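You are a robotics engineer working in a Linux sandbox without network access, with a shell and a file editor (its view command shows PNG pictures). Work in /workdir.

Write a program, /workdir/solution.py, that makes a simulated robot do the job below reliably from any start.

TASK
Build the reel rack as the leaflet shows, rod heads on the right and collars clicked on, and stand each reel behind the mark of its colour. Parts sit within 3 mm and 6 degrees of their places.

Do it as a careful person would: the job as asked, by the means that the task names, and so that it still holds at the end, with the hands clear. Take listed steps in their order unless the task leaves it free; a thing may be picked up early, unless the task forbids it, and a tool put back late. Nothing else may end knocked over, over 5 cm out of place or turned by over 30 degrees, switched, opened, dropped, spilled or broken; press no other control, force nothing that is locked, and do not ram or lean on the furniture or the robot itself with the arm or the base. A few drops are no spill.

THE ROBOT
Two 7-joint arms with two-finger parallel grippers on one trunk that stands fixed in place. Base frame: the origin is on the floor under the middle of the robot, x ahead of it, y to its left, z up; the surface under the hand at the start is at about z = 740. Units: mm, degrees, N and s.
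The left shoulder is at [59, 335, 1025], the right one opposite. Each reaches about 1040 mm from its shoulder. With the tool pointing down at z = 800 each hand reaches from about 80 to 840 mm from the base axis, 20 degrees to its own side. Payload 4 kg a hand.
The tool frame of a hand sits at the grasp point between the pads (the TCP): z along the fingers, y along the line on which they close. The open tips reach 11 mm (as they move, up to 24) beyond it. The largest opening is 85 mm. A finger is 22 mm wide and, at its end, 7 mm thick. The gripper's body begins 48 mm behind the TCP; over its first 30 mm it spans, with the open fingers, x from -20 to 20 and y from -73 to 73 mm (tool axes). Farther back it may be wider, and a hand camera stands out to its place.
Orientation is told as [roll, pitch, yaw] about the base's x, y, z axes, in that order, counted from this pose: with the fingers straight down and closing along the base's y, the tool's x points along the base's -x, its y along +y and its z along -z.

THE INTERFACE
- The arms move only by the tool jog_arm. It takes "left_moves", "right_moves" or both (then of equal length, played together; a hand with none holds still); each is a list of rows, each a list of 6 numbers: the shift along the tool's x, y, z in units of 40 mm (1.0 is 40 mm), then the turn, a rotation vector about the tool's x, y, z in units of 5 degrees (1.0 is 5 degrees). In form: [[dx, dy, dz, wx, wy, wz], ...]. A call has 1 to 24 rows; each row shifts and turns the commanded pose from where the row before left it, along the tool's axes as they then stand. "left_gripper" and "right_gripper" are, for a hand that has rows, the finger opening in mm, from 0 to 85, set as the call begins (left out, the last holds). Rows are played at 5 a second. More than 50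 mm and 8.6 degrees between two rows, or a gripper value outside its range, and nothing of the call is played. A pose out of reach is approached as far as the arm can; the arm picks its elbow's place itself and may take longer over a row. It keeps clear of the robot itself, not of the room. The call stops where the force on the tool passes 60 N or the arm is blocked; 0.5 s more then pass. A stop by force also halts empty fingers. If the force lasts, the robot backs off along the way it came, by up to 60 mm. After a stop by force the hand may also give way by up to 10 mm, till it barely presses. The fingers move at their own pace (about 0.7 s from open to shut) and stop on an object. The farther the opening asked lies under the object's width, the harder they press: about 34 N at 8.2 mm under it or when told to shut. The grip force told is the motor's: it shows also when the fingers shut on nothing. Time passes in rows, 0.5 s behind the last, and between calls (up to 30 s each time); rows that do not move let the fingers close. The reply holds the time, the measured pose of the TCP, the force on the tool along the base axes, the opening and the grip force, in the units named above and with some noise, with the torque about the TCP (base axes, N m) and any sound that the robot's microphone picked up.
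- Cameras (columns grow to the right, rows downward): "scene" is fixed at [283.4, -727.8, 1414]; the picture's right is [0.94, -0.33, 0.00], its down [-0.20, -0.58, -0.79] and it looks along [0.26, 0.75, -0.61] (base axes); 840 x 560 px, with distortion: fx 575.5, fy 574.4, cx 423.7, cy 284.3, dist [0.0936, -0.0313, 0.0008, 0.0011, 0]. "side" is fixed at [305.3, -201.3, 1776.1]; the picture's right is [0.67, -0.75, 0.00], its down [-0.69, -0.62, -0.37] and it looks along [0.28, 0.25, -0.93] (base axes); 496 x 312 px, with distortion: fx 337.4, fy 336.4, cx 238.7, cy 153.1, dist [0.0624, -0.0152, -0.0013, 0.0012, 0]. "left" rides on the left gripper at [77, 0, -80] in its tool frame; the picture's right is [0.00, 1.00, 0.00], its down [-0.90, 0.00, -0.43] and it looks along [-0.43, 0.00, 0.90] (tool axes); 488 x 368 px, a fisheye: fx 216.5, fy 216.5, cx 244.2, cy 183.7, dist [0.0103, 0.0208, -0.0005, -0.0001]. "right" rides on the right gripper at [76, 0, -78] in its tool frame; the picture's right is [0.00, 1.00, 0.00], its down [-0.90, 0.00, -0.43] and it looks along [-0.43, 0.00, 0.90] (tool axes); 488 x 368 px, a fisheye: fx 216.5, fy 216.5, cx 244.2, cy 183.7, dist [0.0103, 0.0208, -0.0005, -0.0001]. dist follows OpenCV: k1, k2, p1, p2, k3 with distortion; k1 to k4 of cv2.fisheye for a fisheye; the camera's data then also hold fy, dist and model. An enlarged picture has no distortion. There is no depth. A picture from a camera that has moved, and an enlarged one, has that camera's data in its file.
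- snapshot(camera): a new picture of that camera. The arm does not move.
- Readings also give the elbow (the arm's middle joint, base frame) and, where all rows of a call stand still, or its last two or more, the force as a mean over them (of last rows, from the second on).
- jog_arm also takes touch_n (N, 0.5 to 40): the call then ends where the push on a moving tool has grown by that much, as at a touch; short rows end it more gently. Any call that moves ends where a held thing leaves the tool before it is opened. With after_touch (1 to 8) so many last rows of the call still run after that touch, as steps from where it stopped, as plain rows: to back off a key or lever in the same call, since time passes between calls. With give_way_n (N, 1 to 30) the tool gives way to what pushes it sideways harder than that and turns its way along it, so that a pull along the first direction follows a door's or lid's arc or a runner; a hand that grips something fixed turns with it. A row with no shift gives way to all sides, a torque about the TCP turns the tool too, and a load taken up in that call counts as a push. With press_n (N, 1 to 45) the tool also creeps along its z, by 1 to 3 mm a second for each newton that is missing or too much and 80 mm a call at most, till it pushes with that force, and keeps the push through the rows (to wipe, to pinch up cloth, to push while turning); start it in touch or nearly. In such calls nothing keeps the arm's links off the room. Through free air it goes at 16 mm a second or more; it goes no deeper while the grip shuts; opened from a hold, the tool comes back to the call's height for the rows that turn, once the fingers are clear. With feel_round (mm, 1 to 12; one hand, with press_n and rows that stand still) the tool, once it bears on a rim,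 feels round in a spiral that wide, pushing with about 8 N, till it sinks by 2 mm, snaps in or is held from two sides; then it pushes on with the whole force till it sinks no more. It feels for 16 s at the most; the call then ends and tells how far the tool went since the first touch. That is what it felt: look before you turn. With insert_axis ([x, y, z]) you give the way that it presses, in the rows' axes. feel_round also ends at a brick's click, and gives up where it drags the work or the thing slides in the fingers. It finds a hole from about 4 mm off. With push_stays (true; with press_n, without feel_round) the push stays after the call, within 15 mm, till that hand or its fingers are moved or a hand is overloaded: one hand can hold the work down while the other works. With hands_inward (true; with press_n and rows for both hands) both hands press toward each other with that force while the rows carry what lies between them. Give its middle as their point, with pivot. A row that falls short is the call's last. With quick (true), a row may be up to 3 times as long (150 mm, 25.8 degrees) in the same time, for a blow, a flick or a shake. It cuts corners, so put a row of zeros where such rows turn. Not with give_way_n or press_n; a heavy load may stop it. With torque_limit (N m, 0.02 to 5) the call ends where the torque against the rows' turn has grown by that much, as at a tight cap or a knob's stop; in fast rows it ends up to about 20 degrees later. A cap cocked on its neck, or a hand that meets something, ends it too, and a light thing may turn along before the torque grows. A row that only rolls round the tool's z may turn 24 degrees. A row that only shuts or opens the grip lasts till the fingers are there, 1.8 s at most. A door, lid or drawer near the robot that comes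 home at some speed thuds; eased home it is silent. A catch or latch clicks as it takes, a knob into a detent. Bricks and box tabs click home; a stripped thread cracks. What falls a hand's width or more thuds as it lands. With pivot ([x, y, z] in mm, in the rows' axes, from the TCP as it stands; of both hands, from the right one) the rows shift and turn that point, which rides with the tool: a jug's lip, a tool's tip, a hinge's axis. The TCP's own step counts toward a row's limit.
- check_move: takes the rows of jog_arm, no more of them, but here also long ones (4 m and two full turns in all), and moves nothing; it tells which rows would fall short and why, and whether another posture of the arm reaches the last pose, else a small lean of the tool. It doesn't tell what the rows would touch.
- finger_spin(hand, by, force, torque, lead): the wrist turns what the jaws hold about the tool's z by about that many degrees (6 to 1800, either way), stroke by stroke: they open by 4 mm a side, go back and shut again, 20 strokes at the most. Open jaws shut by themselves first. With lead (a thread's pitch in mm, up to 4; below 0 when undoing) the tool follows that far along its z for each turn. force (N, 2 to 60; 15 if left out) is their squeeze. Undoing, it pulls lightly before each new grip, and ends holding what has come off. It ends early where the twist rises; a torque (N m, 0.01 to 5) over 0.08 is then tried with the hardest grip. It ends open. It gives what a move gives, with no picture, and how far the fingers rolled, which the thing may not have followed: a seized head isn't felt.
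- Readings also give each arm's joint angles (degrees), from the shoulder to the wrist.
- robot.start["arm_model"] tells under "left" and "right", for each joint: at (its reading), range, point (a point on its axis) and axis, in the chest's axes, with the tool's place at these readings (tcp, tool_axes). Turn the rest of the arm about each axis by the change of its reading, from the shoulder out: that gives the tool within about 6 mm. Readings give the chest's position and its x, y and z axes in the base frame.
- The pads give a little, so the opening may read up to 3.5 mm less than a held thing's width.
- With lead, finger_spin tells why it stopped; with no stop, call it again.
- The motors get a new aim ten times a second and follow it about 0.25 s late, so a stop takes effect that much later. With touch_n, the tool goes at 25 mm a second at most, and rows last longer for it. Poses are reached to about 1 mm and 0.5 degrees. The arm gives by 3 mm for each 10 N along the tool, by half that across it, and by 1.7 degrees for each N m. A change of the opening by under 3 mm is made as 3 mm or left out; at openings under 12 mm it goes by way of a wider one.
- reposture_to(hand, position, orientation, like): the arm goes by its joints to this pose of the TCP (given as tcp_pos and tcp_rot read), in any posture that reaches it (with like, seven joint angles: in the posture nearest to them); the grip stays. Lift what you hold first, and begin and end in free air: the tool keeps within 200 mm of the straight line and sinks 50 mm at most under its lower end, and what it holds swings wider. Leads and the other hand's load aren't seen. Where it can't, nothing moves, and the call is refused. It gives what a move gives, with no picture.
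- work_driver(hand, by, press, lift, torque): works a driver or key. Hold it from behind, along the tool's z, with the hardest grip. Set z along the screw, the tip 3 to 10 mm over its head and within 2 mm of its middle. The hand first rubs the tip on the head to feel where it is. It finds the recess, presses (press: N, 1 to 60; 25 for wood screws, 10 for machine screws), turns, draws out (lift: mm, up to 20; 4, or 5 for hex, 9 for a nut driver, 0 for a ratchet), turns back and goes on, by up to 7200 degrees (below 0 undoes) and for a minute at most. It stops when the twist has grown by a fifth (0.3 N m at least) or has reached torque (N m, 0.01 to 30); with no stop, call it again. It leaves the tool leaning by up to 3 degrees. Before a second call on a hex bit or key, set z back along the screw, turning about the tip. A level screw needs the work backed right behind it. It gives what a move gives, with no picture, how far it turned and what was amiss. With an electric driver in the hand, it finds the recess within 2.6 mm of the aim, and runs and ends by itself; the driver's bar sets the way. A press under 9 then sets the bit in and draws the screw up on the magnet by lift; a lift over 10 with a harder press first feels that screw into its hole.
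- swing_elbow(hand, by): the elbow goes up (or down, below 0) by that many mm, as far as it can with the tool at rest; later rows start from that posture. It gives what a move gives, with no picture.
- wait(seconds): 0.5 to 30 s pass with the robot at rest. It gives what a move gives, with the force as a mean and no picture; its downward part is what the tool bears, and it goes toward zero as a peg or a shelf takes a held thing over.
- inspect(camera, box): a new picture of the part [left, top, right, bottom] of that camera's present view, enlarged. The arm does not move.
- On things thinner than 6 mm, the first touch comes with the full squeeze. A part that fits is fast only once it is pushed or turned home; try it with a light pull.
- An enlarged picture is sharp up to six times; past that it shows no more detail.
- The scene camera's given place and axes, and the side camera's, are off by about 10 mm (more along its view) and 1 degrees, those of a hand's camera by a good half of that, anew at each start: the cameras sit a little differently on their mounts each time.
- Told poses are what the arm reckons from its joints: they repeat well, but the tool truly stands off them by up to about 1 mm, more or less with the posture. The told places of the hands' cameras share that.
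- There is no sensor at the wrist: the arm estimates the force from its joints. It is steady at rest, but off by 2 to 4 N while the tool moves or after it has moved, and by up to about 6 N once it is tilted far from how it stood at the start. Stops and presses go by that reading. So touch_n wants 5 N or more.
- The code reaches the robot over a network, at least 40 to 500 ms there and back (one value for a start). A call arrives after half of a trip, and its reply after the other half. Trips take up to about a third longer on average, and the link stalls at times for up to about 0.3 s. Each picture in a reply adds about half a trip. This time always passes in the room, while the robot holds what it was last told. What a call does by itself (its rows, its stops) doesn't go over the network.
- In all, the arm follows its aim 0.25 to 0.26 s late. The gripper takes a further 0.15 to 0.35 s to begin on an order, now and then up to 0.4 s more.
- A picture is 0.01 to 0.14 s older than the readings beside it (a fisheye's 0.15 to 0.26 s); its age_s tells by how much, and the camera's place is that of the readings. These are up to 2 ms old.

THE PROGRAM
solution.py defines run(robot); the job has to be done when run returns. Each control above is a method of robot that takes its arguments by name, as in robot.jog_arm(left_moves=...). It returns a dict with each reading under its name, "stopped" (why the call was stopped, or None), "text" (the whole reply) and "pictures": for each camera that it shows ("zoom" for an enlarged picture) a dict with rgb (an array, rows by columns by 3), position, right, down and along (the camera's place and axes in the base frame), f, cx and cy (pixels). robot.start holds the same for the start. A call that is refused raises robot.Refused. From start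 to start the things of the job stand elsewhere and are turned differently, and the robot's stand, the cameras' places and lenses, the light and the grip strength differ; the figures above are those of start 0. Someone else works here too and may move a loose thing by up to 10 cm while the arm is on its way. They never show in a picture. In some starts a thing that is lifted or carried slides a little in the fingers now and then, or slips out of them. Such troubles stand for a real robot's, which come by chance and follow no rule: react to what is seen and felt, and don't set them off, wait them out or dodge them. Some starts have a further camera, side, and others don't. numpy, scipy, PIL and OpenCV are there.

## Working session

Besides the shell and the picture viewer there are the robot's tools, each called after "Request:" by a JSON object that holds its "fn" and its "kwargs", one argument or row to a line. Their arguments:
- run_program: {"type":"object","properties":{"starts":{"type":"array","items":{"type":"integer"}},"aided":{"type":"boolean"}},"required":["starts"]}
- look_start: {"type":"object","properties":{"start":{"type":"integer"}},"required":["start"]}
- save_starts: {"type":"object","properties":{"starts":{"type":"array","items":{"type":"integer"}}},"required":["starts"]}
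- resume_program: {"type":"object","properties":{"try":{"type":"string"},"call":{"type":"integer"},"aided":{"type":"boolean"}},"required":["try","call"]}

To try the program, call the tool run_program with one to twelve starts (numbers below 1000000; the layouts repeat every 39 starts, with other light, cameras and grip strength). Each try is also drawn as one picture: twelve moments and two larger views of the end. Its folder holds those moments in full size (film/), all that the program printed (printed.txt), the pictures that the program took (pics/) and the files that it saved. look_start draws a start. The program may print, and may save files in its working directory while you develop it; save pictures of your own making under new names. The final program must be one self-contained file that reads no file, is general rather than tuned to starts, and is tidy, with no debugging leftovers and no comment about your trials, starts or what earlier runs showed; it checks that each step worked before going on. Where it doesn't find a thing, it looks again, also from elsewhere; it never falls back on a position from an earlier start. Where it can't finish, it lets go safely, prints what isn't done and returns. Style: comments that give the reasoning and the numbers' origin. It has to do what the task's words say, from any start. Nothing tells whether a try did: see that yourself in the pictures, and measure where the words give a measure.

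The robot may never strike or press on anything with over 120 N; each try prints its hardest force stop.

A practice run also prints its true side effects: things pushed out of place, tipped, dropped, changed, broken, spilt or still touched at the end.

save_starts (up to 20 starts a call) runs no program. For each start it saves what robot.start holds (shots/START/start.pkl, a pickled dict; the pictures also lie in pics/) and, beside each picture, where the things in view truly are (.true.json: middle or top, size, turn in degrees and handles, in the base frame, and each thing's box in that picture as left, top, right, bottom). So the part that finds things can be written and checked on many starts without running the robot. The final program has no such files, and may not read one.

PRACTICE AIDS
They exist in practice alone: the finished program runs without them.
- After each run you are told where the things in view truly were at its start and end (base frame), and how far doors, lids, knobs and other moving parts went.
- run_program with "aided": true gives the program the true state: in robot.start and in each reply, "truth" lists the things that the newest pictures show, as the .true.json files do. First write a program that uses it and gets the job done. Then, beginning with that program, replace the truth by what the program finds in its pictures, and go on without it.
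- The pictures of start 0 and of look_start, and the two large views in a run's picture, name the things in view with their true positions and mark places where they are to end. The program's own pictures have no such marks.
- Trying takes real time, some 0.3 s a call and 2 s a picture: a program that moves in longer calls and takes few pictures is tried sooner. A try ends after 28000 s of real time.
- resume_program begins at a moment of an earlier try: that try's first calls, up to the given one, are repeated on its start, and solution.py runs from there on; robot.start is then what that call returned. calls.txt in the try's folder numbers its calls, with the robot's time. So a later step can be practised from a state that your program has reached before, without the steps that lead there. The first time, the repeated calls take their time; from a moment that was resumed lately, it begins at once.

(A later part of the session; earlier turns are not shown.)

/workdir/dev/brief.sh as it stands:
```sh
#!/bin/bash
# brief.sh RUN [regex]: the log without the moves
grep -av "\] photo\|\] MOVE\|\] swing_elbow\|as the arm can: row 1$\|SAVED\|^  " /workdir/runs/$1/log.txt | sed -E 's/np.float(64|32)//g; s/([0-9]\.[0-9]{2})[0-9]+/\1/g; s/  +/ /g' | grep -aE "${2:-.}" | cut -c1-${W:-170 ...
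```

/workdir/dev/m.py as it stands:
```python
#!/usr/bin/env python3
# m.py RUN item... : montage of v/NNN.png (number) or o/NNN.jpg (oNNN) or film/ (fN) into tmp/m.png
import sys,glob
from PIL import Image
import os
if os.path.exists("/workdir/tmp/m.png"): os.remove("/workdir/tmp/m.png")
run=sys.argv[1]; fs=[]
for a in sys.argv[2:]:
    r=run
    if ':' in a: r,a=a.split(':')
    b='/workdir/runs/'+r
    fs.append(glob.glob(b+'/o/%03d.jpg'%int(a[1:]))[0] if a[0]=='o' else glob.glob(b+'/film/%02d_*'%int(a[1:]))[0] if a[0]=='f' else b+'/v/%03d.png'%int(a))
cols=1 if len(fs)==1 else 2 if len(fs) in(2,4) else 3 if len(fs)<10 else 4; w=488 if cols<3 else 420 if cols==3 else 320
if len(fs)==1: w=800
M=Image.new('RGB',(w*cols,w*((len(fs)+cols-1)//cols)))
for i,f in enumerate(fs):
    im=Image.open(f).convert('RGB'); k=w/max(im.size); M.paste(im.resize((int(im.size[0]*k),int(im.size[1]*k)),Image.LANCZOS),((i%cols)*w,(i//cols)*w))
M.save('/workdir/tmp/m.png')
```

Request:
{"fn": "run_program", "kwargs": {
  "starts": [62,63,64,78,79,80,81,82]
}}

```text
start 62: the program ran to its end; ended at 972 s after 488 calls; force stops 0; side effects: none; picture: runs/029_start62/film.png
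truly, at the start (base frame, mm): reel rack base middle [497.0, -9.0, 763.0], turned 151.0 degrees; black divider middle [491.0, 458.0, 771.0], turned -66.0 degrees; black divider middle [473.0, 383.0, 771.0], turned -92.0 degrees; black divider middle [461.0, 335.0, 771.0], turned -90.0 degrees; black divider middle [535.0, 195.0, 771.0], turned -84.0 degrees; black divider middle [533.0, 266.0, 771.0], turned -88.0 degrees; steel rod middle [675.0, -193.0, 758.0], turned -22.0 degrees; steel rod middle [722.0, -210.0, 758.0], turned -22.0 degrees; grey tape guide middle [672.0, 52.0, 750.0], turned 99.0 degrees; blue reel middle [709.0, 370.0, 793.0], turned 38.0 degrees; yellow reel middle [711.0, 320.0, 793.0], turned 38.0 degrees; red reel middle [713.0, 269.0, 793.0], turned 38.0 degrees; green reel middle [715.0, 218.0, 793.0], turned 38.0 degrees; orange collar middle [605.0, 147.0, 749.0], turned 74.0 degrees; orange collar middle [759.0, 32.0, 749.0], turned 67.0 degrees; blue servo middle [507.0, 537.0, 757.0], turned -93.0 degrees
truly, at the end (base frame, mm): reel rack base middle [403.0, -100.0, 763.0], turned -90.0 degrees; black divider middle [420.0, -173.0, 781.0], turned -90.0 degrees; black divider middle [420.0, -137.0, 781.0], turned -90.0 degrees; black divider middle [419.0, -100.0, 781.0], turned -90.0 degrees; black divider middle [420.0, -27.0, 781.0], turned -90.0 degrees; black divider middle [420.0, -64.0, 781.0], turned -90.0 degrees; steel rod middle [454.0, -102.0, 773.0], turned -180.0 degrees; steel rod middle [386.0, -102.0, 773.0], turned 0.0 degrees; grey tape guide middle [354.0, -100.0, 768.0], turned -90.0 degrees; blue reel middle [420.0, -119.0, 816.0], turned 0.0 degrees; yellow reel middle [420.0, -155.0, 816.0], turned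 18.0 degrees; red reel middle [420.0, -82.0, 816.0], turned 0.0 degrees; green reel middle [420.0, -45.0, 816.0], turned -57.0 degrees; orange collar middle [386.0, 3.0, 773.0], turned 0.0 degrees; orange collar middle [453.0, 3.0, 773.0], turned -180.0 degrees; blue servo middle [507.0, 537.0, 757.0], turned -93.0 degrees
back collar: the collar has moved
front collar: the collar is not where it seemed to be
undone [] checked True
cpu 85

start 63: the program ran to its end; ended at 842 s after 469 calls; force stops 0; side effects: none; picture: runs/029_start63/film.png
truly, at the start (base frame, mm): reel rack base middle [555.0, -254.0, 763.0], turned 3.0 degrees; black divider middle [596.0, 326.0, 771.0], turned -107.0 degrees; black divider middle [496.0, 271.0, 771.0], turned -100.0 degrees; black divider middle [451.0, 119.0, 771.0], turned -97.0 degrees; black divider middle [564.0, 186.0, 771.0], turned -80.0 degrees; black divider middle [581.0, 59.0, 771.0], turned -58.0 degrees; steel rod middle [735.0, -274.0, 758.0], turned 1.0 degrees; steel rod middle [785.0, -271.0, 758.0], turned 1.0 degrees; grey tape guide middle [568.0, -75.0, 750.0], turned -1.0 degrees; blue reel middle [733.0, 254.0, 793.0], turned 41.0 degrees; yellow reel middle [738.0, 204.0, 793.0], turned 41.0 degrees; red reel middle [742.0, 153.0, 793.0], turned 41.0 degrees; green reel middle [746.0, 103.0, 793.0], turned 41.0 degrees; orange collar middle [740.0, -94.0, 749.0], turned 50.0 degrees; orange collar middle [785.0, -91.0, 749.0], turned 61.0 degrees; blue servo middle [557.0, 387.0, 757.0], turned -93.0 degrees
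truly, at the end (base frame, mm): reel rack base middle [404.0, -100.0, 763.0], turned -90.0 degrees; black divider middle [421.0, -174.0, 781.0], turned -90.0 degrees; black divider middle [421.0, -137.0, 781.0], turned -90.0 degrees; black divider middle [421.0, -63.0, 781.0], turned -90.0 degrees; black divider middle [421.0, -100.0, 781.0], turned -90.0 degrees; black divider middle [421.0, -26.0, 781.0], turned -90.0 degrees; steel rod middle [455.0, -103.0, 773.0], turned 0.0 degrees; steel rod middle [387.0, -102.0, 773.0], turned 0.0 degrees; grey tape guide middle [355.0, -99.0, 768.0], turned -90.0 degrees; blue reel middle [421.0, -118.0, 816.0], turned -9.0 degrees; yellow reel middle [421.0, -155.0, 816.0], turned 102.0 degrees; red reel middle [421.0, -82.0, 816.0], turned 180.0 degrees; green reel middle [421.0, -45.0, 816.0], turned 180.0 degrees; orange collar middle [455.0, 2.0, 773.0], turned 0.0 degrees; orange collar middle [387.0, 3.0, 773.0], turned 1.0 degrees; blue servo middle [560.0, 443.0, 757.0], turned -81.0 degrees
tape guide: no guide is in sight
undone [] checked True
cpu 68

start 64: the program ran to its end; ended at 798 s after 457 calls; force stops 0; side effects: none; picture: runs/029_start64/film.png
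truly, at the start (base frame, mm): reel rack base middle [488.0, -31.0, 763.0], turned 169.0 degrees; black divider middle [532.0, 408.0, 771.0], turned -109.0 degrees; black divider middle [578.0, 335.0, 771.0], turned -77.0 degrees; black divider middle [473.0, 164.0, 771.0], turned -82.0 degrees; black divider middle [662.0, 138.0, 771.0], turned -89.0 degrees; black divider middle [526.0, 244.0, 771.0], turned -67.0 degrees; steel rod middle [723.0, -214.0, 758.0], turned -15.0 degrees; steel rod middle [772.0, -225.0, 758.0], turned -15.0 degrees; grey tape guide middle [714.0, -35.0, 750.0], turned -23.0 degrees; blue reel middle [764.0, 396.0, 793.0], turned 27.0 degrees; yellow reel middle [756.0, 346.0, 793.0], turned 27.0 degrees; red reel middle [748.0, 296.0, 793.0], turned 27.0 degrees; green reel middle [740.0, 246.0, 793.0], turned 27.0 degrees; orange collar middle [716.0, 82.0, 749.0], turned 98.0 degrees; orange collar middle [750.0, 39.0, 749.0], turned 86.0 degrees; blue servo middle [557.0, 487.0, 757.0], turned -93.0 degrees
truly, at the end (base frame, mm): reel rack base middle [403.0, -100.0, 763.0], turned -90.0 degrees; black divider middle [420.0, -173.0, 781.0], turned -90.0 degrees; black divider middle [420.0, -137.0, 781.0], turned -90.0 degrees; black divider middle [419.0, -26.0, 781.0], turned -90.0 degrees; black divider middle [420.0, -63.0, 781.0], turned -90.0 degrees; black divider middle [420.0, -100.0, 781.0], turned -90.0 degrees; steel rod middle [454.0, -102.0, 773.0], turned 0.0 degrees; steel rod middle [386.0, -102.0, 773.0], turned 0.0 degrees; grey tape guide middle [354.0, -100.0, 768.0], turned -90.0 degrees; blue reel middle [420.0, -119.0, 816.0], turned -180.0 degrees; yellow reel middle [420.0, -155.0, 816.0],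 turned -180.0 degrees; red reel middle [420.0, -81.0, 816.0], turned -3.0 degrees; green reel middle [420.0, -45.0, 816.0], turned 1.0 degrees; orange collar middle [386.0, 3.0, 773.0], turned 5.0 degrees; orange collar middle [454.0, 3.0, 773.0], turned 0.0 degrees; blue servo middle [557.0, 487.0, 757.0], turned -93.0 degrees
undone [] checked True
cpu 48

start 78: the program ran to its end; ended at 842 s after 451 calls; force stops 0; side effects: none; picture: runs/029_start78/film.png
truly, at the start (base frame, mm): reel rack base middle [461.0, -59.0, 763.0], turned 34.0 degrees; black divider middle [560.0, 359.0, 771.0], turned -59.0 degrees; black divider middle [401.0, 211.0, 771.0], turned -76.0 degrees; black divider middle [396.0, 125.0, 771.0], turned -70.0 degrees; black divider middle [535.0, 210.0, 771.0], turned -117.0 degrees; black divider middle [546.0, 101.0, 771.0], turned -68.0 degrees; steel rod middle [538.0, -313.0, 758.0], turned 24.0 degrees; steel rod middle [583.0, -291.0, 758.0], turned 24.0 degrees; grey tape guide middle [640.0, -14.0, 750.0], turned -79.0 degrees; blue reel middle [695.0, 312.0, 793.0], turned 42.0 degrees; yellow reel middle [700.0, 261.0, 793.0], turned 42.0 degrees; red reel middle [705.0, 211.0, 793.0], turned 42.0 degrees; green reel middle [710.0, 160.0, 793.0], turned 42.0 degrees; orange collar middle [703.0, 92.0, 749.0], turned 94.0 degrees; orange collar middle [723.0, 31.0, 749.0], turned 61.0 degrees; rod rest middle [561.0, -302.0, 750.0], turned -64.0 degrees
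truly, at the end (base frame, mm): reel rack base middle [404.0, -100.0, 763.0], turned -90.0 degrees; black divider middle [419.0, -174.0, 781.0], turned -90.0 degrees; black divider middle [420.0, -101.0, 781.0], turned -90.0 degrees; black divider middle [421.0, -64.0, 781.0], turned -90.0 degrees; black divider middle [420.0, -137.0, 781.0], turned -90.0 degrees; black divider middle [421.0, -27.0, 781.0], turned -90.0 degrees; steel rod middle [386.0, -103.0, 773.0], turned 180.0 degrees; steel rod middle [454.0, -103.0, 773.0], turned 0.0 degrees; grey tape guide middle [354.0, -100.0, 768.0], turned 90.0 degrees; blue reel middle [420.0, -119.0, 816.0], turned 0.0 degrees; yellow reel middle [420.0, -156.0, 816.0], turned 0.0 degrees; red reel middle [420.0, -82.0, 816.0], turned -4.0 degrees; green reel middle [420.0, -46.0, 816.0], turned 0.0 degrees; orange collar middle [386.0, 3.0, 773.0], turned 180.0 degrees; orange collar middle [455.0, 2.0, 773.0], turned 0.0 degrees; blue servo middle [507.0, 437.0, 757.0], turned -93.0 degrees
undone [] checked True
cpu 52

start 79: the program ran to its end; ended at 911 s after 469 calls; force stops 0; side effects: none; picture: runs/029_start79/film.png
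truly, at the start (base frame, mm): reel rack base middle [564.0, -96.0, 763.0], turned 167.0 degrees; black divider middle [496.0, 239.0, 771.0], turned -111.0 degrees; black divider middle [579.0, 183.0, 771.0], turned -90.0 degrees; black divider middle [543.0, 145.0, 771.0], turned -93.0 degrees; black divider middle [544.0, 110.0, 771.0], turned -91.0 degrees; black divider middle [511.0, 32.0, 771.0], turned -93.0 degrees; steel rod middle [627.0, -319.0, 758.0], turned -29.0 degrees; steel rod middle [672.0, -341.0, 758.0], turned -29.0 degrees; grey tape guide middle [728.0, -137.0, 750.0], turned 82.0 degrees; blue reel middle [753.0, 213.0, 793.0], turned 23.0 degrees; yellow reel middle [742.0, 164.0, 793.0], turned 23.0 degrees; red reel middle [730.0, 114.0, 793.0], turned 23.0 degrees; green reel middle [719.0, 65.0, 793.0], turned 23.0 degrees; orange collar middle [776.0, -16.0, 749.0], turned 58.0 degrees; orange collar middle [791.0, -72.0, 749.0], turned 88.0 degrees; blue servo middle [557.0, 337.0, 757.0], turned -93.0 degrees
truly, at the end (base frame, mm): reel rack base middle [403.0, -99.0, 763.0], turned -90.0 degrees; black divider middle [421.0, -173.0, 781.0], turned -89.0 degrees; black divider middle [421.0, -136.0, 781.0], turned -89.0 degrees; black divider middle [420.0, -100.0, 781.0], turned -89.0 degrees; black divider middle [420.0, -62.0, 781.0], turned -90.0 degrees; black divider middle [420.0, -25.0, 781.0], turned -90.0 degrees; steel rod middle [454.0, -102.0, 773.0], turned -180.0 degrees; steel rod middle [386.0, -103.0, 773.0], turned -179.0 degrees; grey tape guide middle [354.0, -100.0, 768.0], turned -90.0 degrees; blue reel middle [420.0, -117.0, 816.0], turned -179.0 degrees; yellow reel middle [420.0, -155.0, 816.0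], turned -179.0 degrees; red reel middle [420.0, -80.0, 816.0], turned -180.0 degrees; green reel middle [419.0, -44.0, 816.0], turned -180.0 degrees; orange collar middle [385.0, 2.0, 773.0], turned -180.0 degrees; orange collar middle [453.0, 3.0, 773.0], turned -180.0 degrees; blue servo middle [554.0, 449.0, 757.0], turned -97.0 degrees
undone [] checked True
cpu 52

start 80: the program ran to its end; ended at 829 s after 455 calls; force stops 0; side effects: none; picture: runs/029_start80/film.png
truly, at the start (base frame, mm): reel rack base middle [461.0, -55.0, 763.0], turned 77.0 degrees; black divider middle [496.0, 322.0, 771.0], turned -82.0 degrees; black divider middle [513.0, 282.0, 771.0], turned -87.0 degrees; black divider middle [525.0, 244.0, 771.0], turned -91.0 degrees; black divider middle [534.0, 213.0, 771.0], turned -91.0 degrees; black divider middle [426.0, 120.0, 771.0], turned -80.0 degrees; steel rod middle [609.0, -295.0, 758.0], turned -26.0 degrees; steel rod middle [655.0, -315.0, 758.0], turned -26.0 degrees; grey tape guide middle [655.0, -64.0, 750.0], turned 66.0 degrees; blue reel middle [664.0, 279.0, 793.0], turned 48.0 degrees; yellow reel middle [674.0, 230.0, 793.0], turned 48.0 degrees; red reel middle [684.0, 180.0, 793.0], turned 48.0 degrees; green reel middle [694.0, 130.0, 793.0], turned 48.0 degrees; orange collar middle [672.0, 45.0, 749.0], turned 62.0 degrees; orange collar middle [633.0, 62.0, 749.0], turned 82.0 degrees; rod rest middle [632.0, -305.0, 750.0], turned -114.0 degrees
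truly, at the end (base frame, mm): reel rack base middle [402.0, -98.0, 763.0], turned -90.0 degrees; black divider middle [418.0, -172.0, 781.0], turned -90.0 degrees; black divider middle [418.0, -135.0, 781.0], turned -90.0 degrees; black divider middle [418.0, -99.0, 781.0], turned -90.0 degrees; black divider middle [418.0, -61.0, 781.0], turned -90.0 degrees; black divider middle [418.0, -25.0, 781.0], turned -90.0 degrees; steel rod middle [452.0, -101.0, 773.0], turned 180.0 degrees; steel rod middle [384.0, -102.0, 773.0], turned 0.0 degrees; grey tape guide middle [352.0, -98.0, 768.0], turned -90.0 degrees; blue reel middle [418.0, -118.0, 816.0], turned 176.0 degrees; yellow reel middle [418.0, -154.0, 816.0], turned -7.0 degrees; red reel middle [418.0, -79.0, 816.0], turned 178.0 degrees; green reel middle [418.0, -44.0, 816.0], turned 179.0 degrees; orange collar middle [453.0, 4.0, 773.0], turned 180.0 degrees; orange collar middle [385.0, 3.0, 773.0], turned 0.0 degrees; blue servo middle [507.0, 437.0, 757.0], turned -93.0 degrees
undone [] checked True
cpu 53

start 81: the program ran to its end; ended at 1225 s after 534 calls; force stops 0; side effects: none; picture: runs/029_start81/film.png
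truly, at the start (base frame, mm): reel rack base middle [461.0, -25.0, 763.0], turned 147.0 degrees; black divider middle [541.0, 364.0, 771.0], turned -96.0 degrees; black divider middle [467.0, 274.0, 771.0], turned -92.0 degrees; black divider middle [536.0, 234.0, 771.0], turned -89.0 degrees; black divider middle [407.0, 143.0, 771.0], turned -127.0 degrees; black divider middle [564.0, 121.0, 771.0], turned -81.0 degrees; steel rod middle [626.0, -294.0, 758.0], turned 0.0 degrees; steel rod middle [676.0, -292.0, 758.0], turned 0.0 degrees; grey tape guide middle [637.0, -28.0, 750.0], turned -93.0 degrees; blue reel middle [688.0, 337.0, 793.0], turned 41.0 degrees; yellow reel middle [693.0, 287.0, 793.0], turned 41.0 degrees; red reel middle [697.0, 236.0, 793.0], turned 41.0 degrees; green reel middle [701.0, 186.0, 793.0], turned 41.0 degrees; orange collar middle [701.0, 124.0, 749.0], turned 81.0 degrees; orange collar middle [678.0, -49.0, 749.0], turned 103.0 degrees; blue servo middle [507.0, 437.0, 757.0], turned -93.0 degrees
truly, at the end (base frame, mm): reel rack base middle [402.0, -99.0, 763.0], turned -90.0 degrees; black divider middle [419.0, -173.0, 781.0], turned -90.0 degrees; black divider middle [419.0, -136.0, 781.0], turned -90.0 degrees; black divider middle [419.0, -100.0, 781.0], turned -90.0 degrees; black divider middle [419.0, -63.0, 781.0], turned -90.0 degrees; black divider middle [419.0, -26.0, 781.0], turned -90.0 degrees; steel rod middle [453.0, -102.0, 773.0], turned 0.0 degrees; steel rod middle [385.0, -102.0, 773.0], turned 0.0 degrees; grey tape guide middle [353.0, -99.0, 768.0], turned 90.0 degrees; blue reel middle [419.0, -118.0, 816.0], turned -1.0 degrees; yellow reel middle [419.0, -154.0, 816.0], turned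 -9.0 degrees; red reel middle [419.0, -81.0, 816.0], turned 0.0 degrees; green reel middle [419.0, -44.0, 816.0], turned -1.0 degrees; orange collar middle [385.0, 4.0, 773.0], turned 0.0 degrees; orange collar middle [453.0, 4.0, 773.0], turned 0.0 degrees; blue servo middle [507.0, 437.0, 757.0], turned -93.0 degrees
divider 5: stopped in row 14 (left hand): the held thing left the tool; the commanded pose is now the measured one
red reel: stopped in row 24 (left hand): the held thing left the tool; the commanded pose is now the measured one
blue reel: stopped in row 16 (left hand): the held thing left the tool; the commanded pose is now the measured one
undone [] checked True
cpu 139

start 82: the program ran to its end; ended at 1041 s after 482 calls; force stops 0; side effects: none; picture: runs/029_start82/film.png
truly, at the start (base frame, mm): reel rack base middle [512.0, 116.0, 763.0], turned -76.0 degrees; black divider middle [557.0, 432.0, 771.0], turned -90.0 degrees; black divider middle [490.0, 389.0, 771.0], turned -76.0 degrees; black divider middle [542.0, 334.0, 771.0], turned -86.0 degrees; black divider middle [451.0, 301.0, 771.0], turned -88.0 degrees; black divider middle [540.0, 270.0, 771.0], turned -88.0 degrees; steel rod middle [605.0, -137.0, 758.0], turned 33.0 degrees; steel rod middle [646.0, -108.0, 758.0], turned 33.0 degrees; grey tape guide middle [669.0, 102.0, 750.0], turned -101.0 degrees; blue reel middle [720.0, 426.0, 793.0], turned 30.0 degrees; yellow reel middle [714.0, 376.0, 793.0], turned 30.0 degrees; red reel middle [709.0, 325.0, 793.0], turned 30.0 degrees; green reel middle [703.0, 275.0, 793.0], turned 30.0 degrees; orange collar middle [730.0, 142.0, 749.0], turned 83.0 degrees; orange collar middle [752.0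, -16.0, 749.0], turned 56.0 degrees; blue servo middle [507.0, 537.0, 757.0], turned -93.0 degrees
truly, at the end (base frame, mm): reel rack base middle [405.0, -100.0, 763.0], turned -90.0 degrees; black divider middle [422.0, -174.0, 781.0], turned -90.0 degrees; black divider middle [422.0, -137.0, 781.0], turned -90.0 degrees; black divider middle [422.0, -100.0, 781.0], turned -90.0 degrees; black divider middle [422.0, -64.0, 781.0], turned -90.0 degrees; black divider middle [422.0, -27.0, 781.0], turned -90.0 degrees; steel rod middle [456.0, -103.0, 773.0], turned -180.0 degrees; steel rod middle [388.0, -103.0, 773.0], turned 0.0 degrees; grey tape guide middle [356.0, -100.0, 768.0], turned 90.0 degrees; blue reel middle [422.0, -119.0, 816.0], turned 4.0 degrees; yellow reel middle [422.0, -156.0, 816.0], turned -25.0 degrees; red reel middle [422.0, -83.0, 816.0], turned -5.0 degrees; green reel middle [422.0, -46.0, 816.0], turned 178.0 degrees; orange collar middle [388.0, 2.0, 773.0], turned 0.0 degrees; orange collar middle [455.0, 2.0, 773.0], turned 179.0 degrees; blue servo middle [507.0, 537.0, 757.0], turned -93.0 degrees
tape guide: the guide has moved
undone [] checked True
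cpu 95
```

```bash
cd /workdir; for r in 62 63; do grep -E "\] survey" runs/029_start$r/log.txt | while read l; do echo "$l" | grep -oE "^\[[0-9]+|\('(guide|collar)'[^)]*\)" | tr '\n' ' ' | sed "s/\.0//g; s/'//g; s/, /,/g"; echo; done;  W=170 dev/brief.sh 029_start$r | grep -E "SETBACK|study|find_again (col|gui)|seam"; done; python3 dev/m.py 029_start63 $(ls runs/029_start63/v | grep png | head -4 | sed -n '1p;4p' | sed 's/.png//; s/^0*//')
```

```text
[24 (guide,0,671,51,750,0.93) (collar,0,576,536,749,1) (collar,0,759,31,749,0.95) (collar,0,578,591,749,0.88) (collar,0,604,145,749,0.8) 
[253 (guide,0,672,50,750,0.95) (collar,0,577,536,749,0.95) (collar,0,579,591,749,0.92) (collar,0,710,83,749,0.92) (collar,1,605,146,748,0.89) 
[310 (guide,0,672,51,750,0.94) (collar,0,576,537,749,0.94) (collar,0,579,592,749,0.93) (collar,1,605,146,748,0.9) 
[240 485s] seam [0.07 0. ]
[240 485s] find_again collar merit 1.00 [759.21 31.83 748.66] yaw -96.0 true None
[243 488s] SETBACK back collar the collar has moved
[266 554s] study collar [710.19 82.69 748.72] [(0, array([710., 83., 749.]), 0.93), (1, array([707., 95., 774.]), 0.4)] true None
[268 560s] seam [0. 0.1]
[268 560s] find_again collar merit 1.00 [710.67 84.49 748.66] yaw -70.1 true None
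[271 567s] seam [0. 0.11]
[271 567s] find_again collar merit 1.00 [709.7 83.46 748.66] yaw -70.0 true None
[301 618s] SETBACK front collar the collar is not where it seemed to be
[323 680s] study collar [604.95 146. 748.44] [(0, array([605., 146., 749.]), 0.98), (1, array([603., 156., 770.]), 0.45)] true None
[325 686s] seam [0. 0.09]
[325 686s] find_again collar merit 1.00 [605.7 146.43 748.66] yaw -89.0 true None
[329 694s] seam [0. 0.13]
[329 694s] find_again collar merit 1.00 [604.62 146.03 748.66] yaw -88.6 true None
[354 738s] find_again guide merit 0.93 [671.92 51.86 749.9 ] yaw 98.8 true None
[21 (collar,0,742,-92,749,1) (collar,0,626,389,749,0.95) (collar,0,630,445,749,0.95) (collar,0,624,500,749,0.94) (collar,0,628,556,749,0.93) (collar,0,787,-89,749,0.91) 
[333 (guide,0,571,-67,750,0.82) 
[239 446s] seam [0.13 0.01]
[239 446s] find_again collar merit 1.00 [740.33 -93.35 748.66] yaw -113.8 true None
[254 476s] seam [0.1 0. ]
[254 476s] find_again collar merit 1.00 [498.84 100.72 748.66] yaw -134.3 true None
[283 522s] seam [0.12 0.01]
[283 522s] find_again collar merit 1.00 [785.88 -90.77 748.66] yaw -101.8 true None
[298 552s] seam [0.12 0. ]
[298 552s] find_again collar merit 1.00 [495.78 102.09 748.66] yaw -134.7 true None
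[322 588s] SETBACK tape guide no guide is in sight
[340 637s] find_again guide merit 0.95 [572. -65.8 749.9] yaw 173.2 true None
```

View /workdir/tmp/m.png

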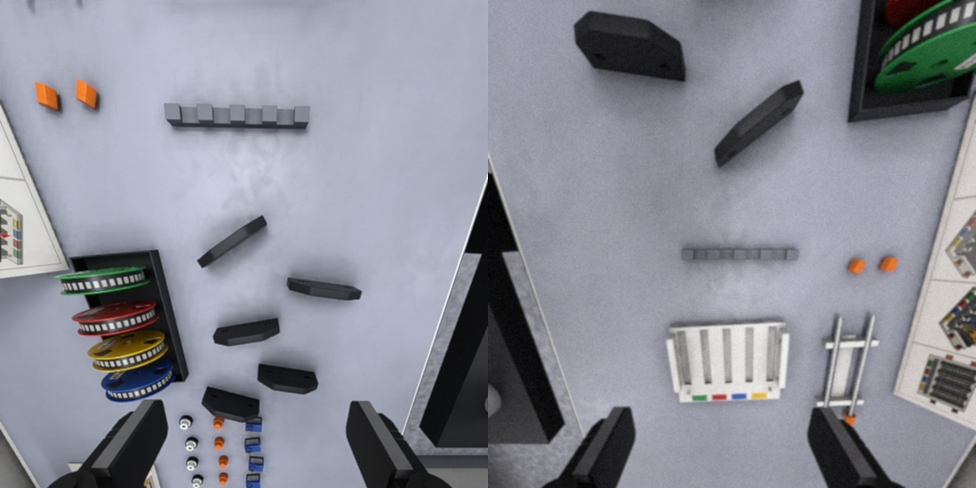

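```bash
cd /workdir && wc -l src/*.py && cat src/00_doc.py src/10_geometry.py src/20_shape.py src/30_parts.py
```

```text
     8 src/00_doc.py
    90 src/10_geometry.py
    84 src/20_shape.py
   112 src/30_parts.py
   232 src/40_fit.py
   221 src/50_detect.py
    70 src/55_table.py
   244 src/60_hand.py
   150 src/65_plan.py
   229 src/70_bench.py
   135 src/75_handle.py
   463 src/80_job.py
  2038 total
"""Builds the reel rack as its leaflet shows, and stands the four reels in it.

The hands' cameras are calibrated on the rack's base. From then on every part is found by fitting its shape to the
edges in enlarged pictures. The base is brought before the robot with its marks toward it. Each further part is
picked up, measured in the fingers together with the rack, pushed into its seat by touch, and looked at there.
After any setback the hands draw back, the table is surveyed again, and the step is done anew.
"""

import collections
import copy
import functools
import itertools

import cv2
import numpy as np
from scipy import ndimage
from scipy.spatial import ConvexHull
from scipy.spatial.transform import Rotation

# ----------------------------------------------------------------------------
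# Poses: 4 x 4 matrices, in mm and degrees
# ----------------------------------------------------------------------------

X, Y, Z = np.eye(3)
POINT_DOWN = np.diag([-1.0, 1.0, -1.0])  # the tool's axes at roll = pitch = yaw = 0


def unit(v):
    v = np.asarray(v, float)
    return v / np.maximum(np.linalg.norm(v, axis=-1, keepdims=True), 1e-9)


def wrap(angle, period=360.0):
    return (angle + period / 2) % period - period / 2


def turn(axis, angle):
    return Rotation.from_rotvec(unit(axis) * angle, degrees=True).as_matrix()


def pose(at=(0, 0, 0), axes=np.eye(3)):
    T = np.eye(4)
    T[:3, :3], T[:3, 3] = axes, at
    return T


def inv(T):
    return pose(-T[:3, :3].T @ T[:3, 3], T[:3, :3].T)


def apply(T, points):
    return np.asarray(points, float) @ T[:3, :3].T + T[:3, 3]


def swept(poses, points):
    """The points at each of a stack of poses."""
    poses = np.asarray(poses)
    return points @ poses[:, :3, :3].transpose(0, 2, 1) + poses[:, None, :3, 3]


def shifted(T, by):
    """T moved along the base's axes."""
    return pose(T[:3, 3] + by, T[:3, :3])


def twist(T):
    """Shift and rotation vector of T."""
    return np.r_[T[:3, 3], Rotation.from_matrix(T[:3, :3]).as_rotvec(degrees=True)]


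def from_twist(t):
    return pose(t[:3], Rotation.from_rotvec(t[3:], degrees=True).as_matrix())


def apart(A, B):
    """Distance and angle between two poses."""
    t = twist(inv(A) @ B)
    return np.linalg.norm(t[:3]), np.linalg.norm(t[3:])


def angle_between(a, b):
    return np.degrees(np.arccos(np.clip(unit(a) @ unit(b), -1, 1)))


def heading(v):
    return np.degrees(np.arctan2(v[1], v[0]))


def level(at, yaw):
    return pose(at, turn(Z, yaw))


def tool_down(at, yaw):
    return pose(at, turn(Z, yaw) @ POINT_DOWN)


def grid(*axes):
    return np.stack(np.meshgrid(*axes, indexing="ij"), -1)


# ----------------------------------------------------------------------------
# Shapes: sampled edges to match with pictures, and convex solids that hide them
# ----------------------------------------------------------------------------

class Shape:
    """Each edge sample has a place, a direction, the way out of the region that it bounds,
    the normals of the two faces that meet there, and the 'tone' which is higher inside."""

    def __init__(self, spacing=3.0):
        self.spacing = spacing
        self.samples = np.zeros((0, 16))
        self.tones = np.zeros(0, "U8")
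        self.solids = []
        self.skin = np.zeros((0, 3))  # points along all solids' edges and across their faces

    def edge(self, a, b, out, n1, n2, tone, outline_only=False):
        a, b = np.asarray(a, float), np.asarray(b, float)
        n = max(1, int(round(np.linalg.norm(b - a) / self.spacing)))
        at = a + np.outer((np.arange(n) + 0.5) / n, b - a)
        rest = np.r_[unit(b - a), unit(out), unit(n1), unit(n2), outline_only]
        self.samples = np.vstack([self.samples, np.c_[at, np.tile(rest, (n, 1))]])
        self.tones = np.r_[self.tones, [tone] * n]

    def patch(self, corners, normal, tone):
        """The rim of a convex patch in a face: a mark, a hole, a slot or the face itself."""
        corners = np.asarray(corners, float)
        for a, b in zip(corners, np.roll(corners, -1, 0)):
            out = np.cross(b - a, normal)
            self.edge(a, b, out * np.sign(out @ (a - corners.mean(0))), normal, normal, tone)

    def solid(self, corners, tone=None):
        """The convex hull of the corners; with a tone, its outline is matched as well."""
        corners = np.asarray(corners, float).reshape(-1, 3)
        hull = ConvexHull(corners)
        self.solids.append((np.unique(hull.equations.round(5), axis=0), corners))
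        skin = [self.skin]
        for i, (triangle, others) in enumerate(zip(hull.simplices, hull.neighbors)):
            for k, j in enumerate(others):
                n1, n2 = hull.equations[i, :3], hull.equations[j, :3]
                a, b = corners[np.delete(triangle, k)]
                if i < j:
                    skin.append(np.linspace(a, b, 2 + int(np.linalg.norm(b - a) / 6)))
                    if tone and n1 @ n2 < 0.9999:
                        self.edge(a, b, n1 + n2, n1, n2, tone, outline_only=True)
        self.skin = np.unique(np.vstack(skin).round(2), axis=0)

    def facing(self, eyes):
        """For each eye, which samples it would see if nothing stood in the way."""
        s = self.samples
        rays = np.asarray(eyes)[..., None, :] - s[:, :3]
        front1, front2 = (rays * s[:, 9:12]).sum(-1), (rays * s[:, 12:15]).sum(-1)
        return np.where(s[:, 15] > 0, (front1 > 0) != (front2 > 0), front1 > 0.15 * np.linalg.norm(rays, axis=-1))

    def contains(self, points, margin):
        """Which points lie in a solid, grown by the margin."""
        return np.any([(points @ planes[:, :3].T + planes[:, 3] < margin).all(-1) for planes, _ in self.solids], 0)

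    def hides(self, points, eye, margin):
        """Which points lie behind a solid, grown by the margin, as seen from the eye."""
        hidden = np.zeros(len(points), bool)
        for planes, _ in self.solids:
            start = points @ planes[:, :3].T + planes[:, 3] - margin
            rate = (eye - points) @ planes[:, :3].T
            cross = -start / np.where(np.abs(rate) < 1e-9, 1e-9, rate)
            enter = np.where(rate < 0, cross, 0).max(1)
            leave = np.where(rate >= 0, cross, 1).min(1)
            hidden |= np.maximum(enter, 0) < np.minimum(leave, 1)
        return hidden


def box(xs, ys, zs):
    return grid(xs, ys, zs).reshape(-1, 3)


def rectangle(x, y, z, half_x, half_y):
    return [(x + i * half_x, y + j * half_y, z) for i, j in ((-1, -1), (1, -1), (1, 1), (-1, 1))]


def ring(x, radius, y=0.0, z=0.0, n=24):
    """A regular polygon round an axis that runs along x."""
    a = np.arange(n) * 2 * np.pi / n
    return np.c_[np.full(n, float(x)), y + radius * np.cos(a), z + radius * np.sin(a)]


# ----------------------------------------------------------------------------
# The kit and the hand. Sizes were measured by fitting these shapes to close pictures.
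# ----------------------------------------------------------------------------

TABLE = 740.0  # the table top's height, from the task's description

# The rack's axes: x to the right and y to the back, seen with the marks in front; the origin lies
# on the table under the middle slot.
PLATE_TOP, SLOT_FLOOR, WALL_TOP, WALL_OUTSIDE = 18.0, 10.0, 46.0, 93.0
PITCH = 36.7                                   # from slot to slot, and from mark to mark
SLOTS = PITCH * np.arange(-2, 3)
BAYS = PITCH * np.arange(-1.5, 2)
MARK_Y, PEG_Y, PEG_TOP = -82.7, -66.0, 28.3
HOLE_Y, HOLE_Z, HOLE_RADIUS = 34.0, 35.0, 4.4
DIVIDER_HEIGHT = 62.0
ROD_RADIUS, ROD_LENGTH, HEAD_RADIUS, HEAD_LENGTH, ROD_REST_Z = 4.0, 199.0, 8.9, 17.8, 18.0
ROD_Z = 33.5                                   # a rod lies at the bottom of its holes
COLLAR_LENGTH, COLLAR_RADIUS, COLLAR_FLAT = 16.6, 10.0, 8.65
COLLAR_SEAM = -3.45                            # a fine line round the collar, nearer to its closed end
GUIDE_HEIGHT, TOOTH = 19.8, 17.0
REEL_RADIUS, REEL_WIDTH, TOTE_FLOOR = 51.0, 20.0, 2.0
COLOURS = ("green", "red", "blue", "yellow")


def make_base():
    shape = Shape(4.0)
    shape.solid(box([-93, 93], [-91, 58], [3, PLATE_TOP]))
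    shape.patch(rectangle(0, -16.5, PLATE_TOP, 93, 74.5), Z, "light")
    for x in SLOTS:
        shape.patch(rectangle(x, 0, PLATE_TOP, 6.6, 52.65), Z, "dark")
    for x, colour in zip(BAYS, COLOURS):
        shape.patch(rectangle(x, MARK_Y, PLATE_TOP, 13.9, 6.35), Z, colour)
    for side in (-1, 1):
        shape.solid(box([side * 83.1, side * WALL_OUTSIDE], [-50, 50], [PLATE_TOP, WALL_TOP]))
        for x, out in ((side * 83.1, -side * X), (side * WALL_OUTSIDE, side * X)):
            shape.edge((x, -46, WALL_TOP), (x, 46, WALL_TOP), out, Z, Z, "light")
            for y in (-HOLE_Y, HOLE_Y):
                shape.patch(ring(x, HOLE_RADIUS, y, HOLE_Z, 12), out, "dark")
    return shape


def make_divider():
    """x across its thickness, y along it, z up from the middle of its foot; its edges are bevelled."""
    shape = Shape(3.0)
    shape.solid([(face * (6 - 0.7 * (1 - inset)), end * (y - 0.6 * inset), z + rise * inset)
                 for face in (-1, 1) for end in (-1, 1) for inset in (0, 1)
                 for y, z, rise in ((52, 0, 0.6), (52, 39.5, -0.3), (26.3, DIVIDER_HEIGHT, -0.6))], "dark")
    return shape


def make_rod():
    """x from under the head to the tip. The shaft mirrors the table at its rim and has hardly an outline;
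    what shows is its gleam, the image of the ceiling, half a radius above its axis."""
    shape = Shape(2.0)
    shape.solid([ring(-HEAD_LENGTH, HEAD_RADIUS), ring(0, HEAD_RADIUS)], "orange")
    shape.spacing = 4.0
    shape.solid([ring(x, r, n=12) for x, r in ((-1, ROD_RADIUS), (ROD_LENGTH - 6.4, ROD_RADIUS), (ROD_LENGTH, 1.5))])
    shape.solid([ring(x, 1.2, z=ROD_RADIUS / 2, n=12) for x in (4, ROD_LENGTH - 6)], "gleam")
    return shape


def make_collar():
    """x along its axis toward the open end; two of its six corners point along y."""
    shape = Shape(1.5)
    shape.solid([ring(side * COLLAR_LENGTH / 2, COLLAR_RADIUS, n=6) for side in (-1, 1)], "orange")
    return shape


def make_guide():
    """x along it, z up from the middle of its foot; it has a tooth before each divider."""
    shape = Shape(3.0)
    shape.solid(box([-81.3, 81.3], [-6.8, 6.8], [0, 11.8]), "grey")
    for x in SLOTS:  # a tooth's root lies within the bar, so that it adds no edges
        shape.solid(rectangle(x, 0, GUIDE_HEIGHT, TOOTH / 2, 6.8) + rectangle(x, 0, 9, 7.7, 6.5), "grey")
    return shape


def make_reel(colour):
    """x along its axis: two coloured flanges with the black tape between them."""
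    shape = Shape(4.0)
    for side in (-1, 1):
        shape.solid([ring(side * x, REEL_RADIUS, n=48) for x in (REEL_WIDTH / 2 - 1.5, REEL_WIDTH / 2)], colour)
    shape.solid([ring(side * 8, 47.0) for side in (-1, 1)])
    return shape


SHAPES = {"base": make_base(), "divider": make_divider(), "rod": make_rod(), "collar": make_collar(),
          "guide": make_guide(), **{colour: make_reel(colour) for colour in COLOURS}}


def finger_tip(gap):
    """How far the tips reach beyond the TCP: each finger swings on a 57.5 mm link, 11 mm at full opening."""
    return np.sqrt(57.5 ** 2 - (gap / 2 - 5.6) ** 2) - 33.3


@functools.cache
def make_hand(gap, camera=True):
    """The hand in the tool's axes, with its fingers so many whole mm apart."""
    shape, tip, pad = Shape(), finger_tip(gap), gap / 2
    for side in (-1, 1):
        shape.solid(box([-11, 11], side * np.array([pad, pad + 7]), [tip - 38, tip]))
        shape.solid(box([-7.5, 7.5], side * np.array([pad + 7, pad + 13.5]), [tip - 42, tip - 7]))
        shape.solid(np.r_[box([-14, 14], side * np.array([pad, pad + 14]), [tip - 38]),  # knuckle
                          box([-14, 14], [side * (pad + 32)], [tip - 47]),
                          box([-20, 20], side * np.array([5, 73]), [-85, -72])])
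    shape.solid(box([-20, 20], [-22, 22], [-75, -48]))     # palm
    shape.solid(box([-62, 42], [-44, 44], [-300, -68]))    # body and wrist
    if camera:
        shape.solid(box([42, 110], [-25, 25], [-220, -62]))
    return shape
```

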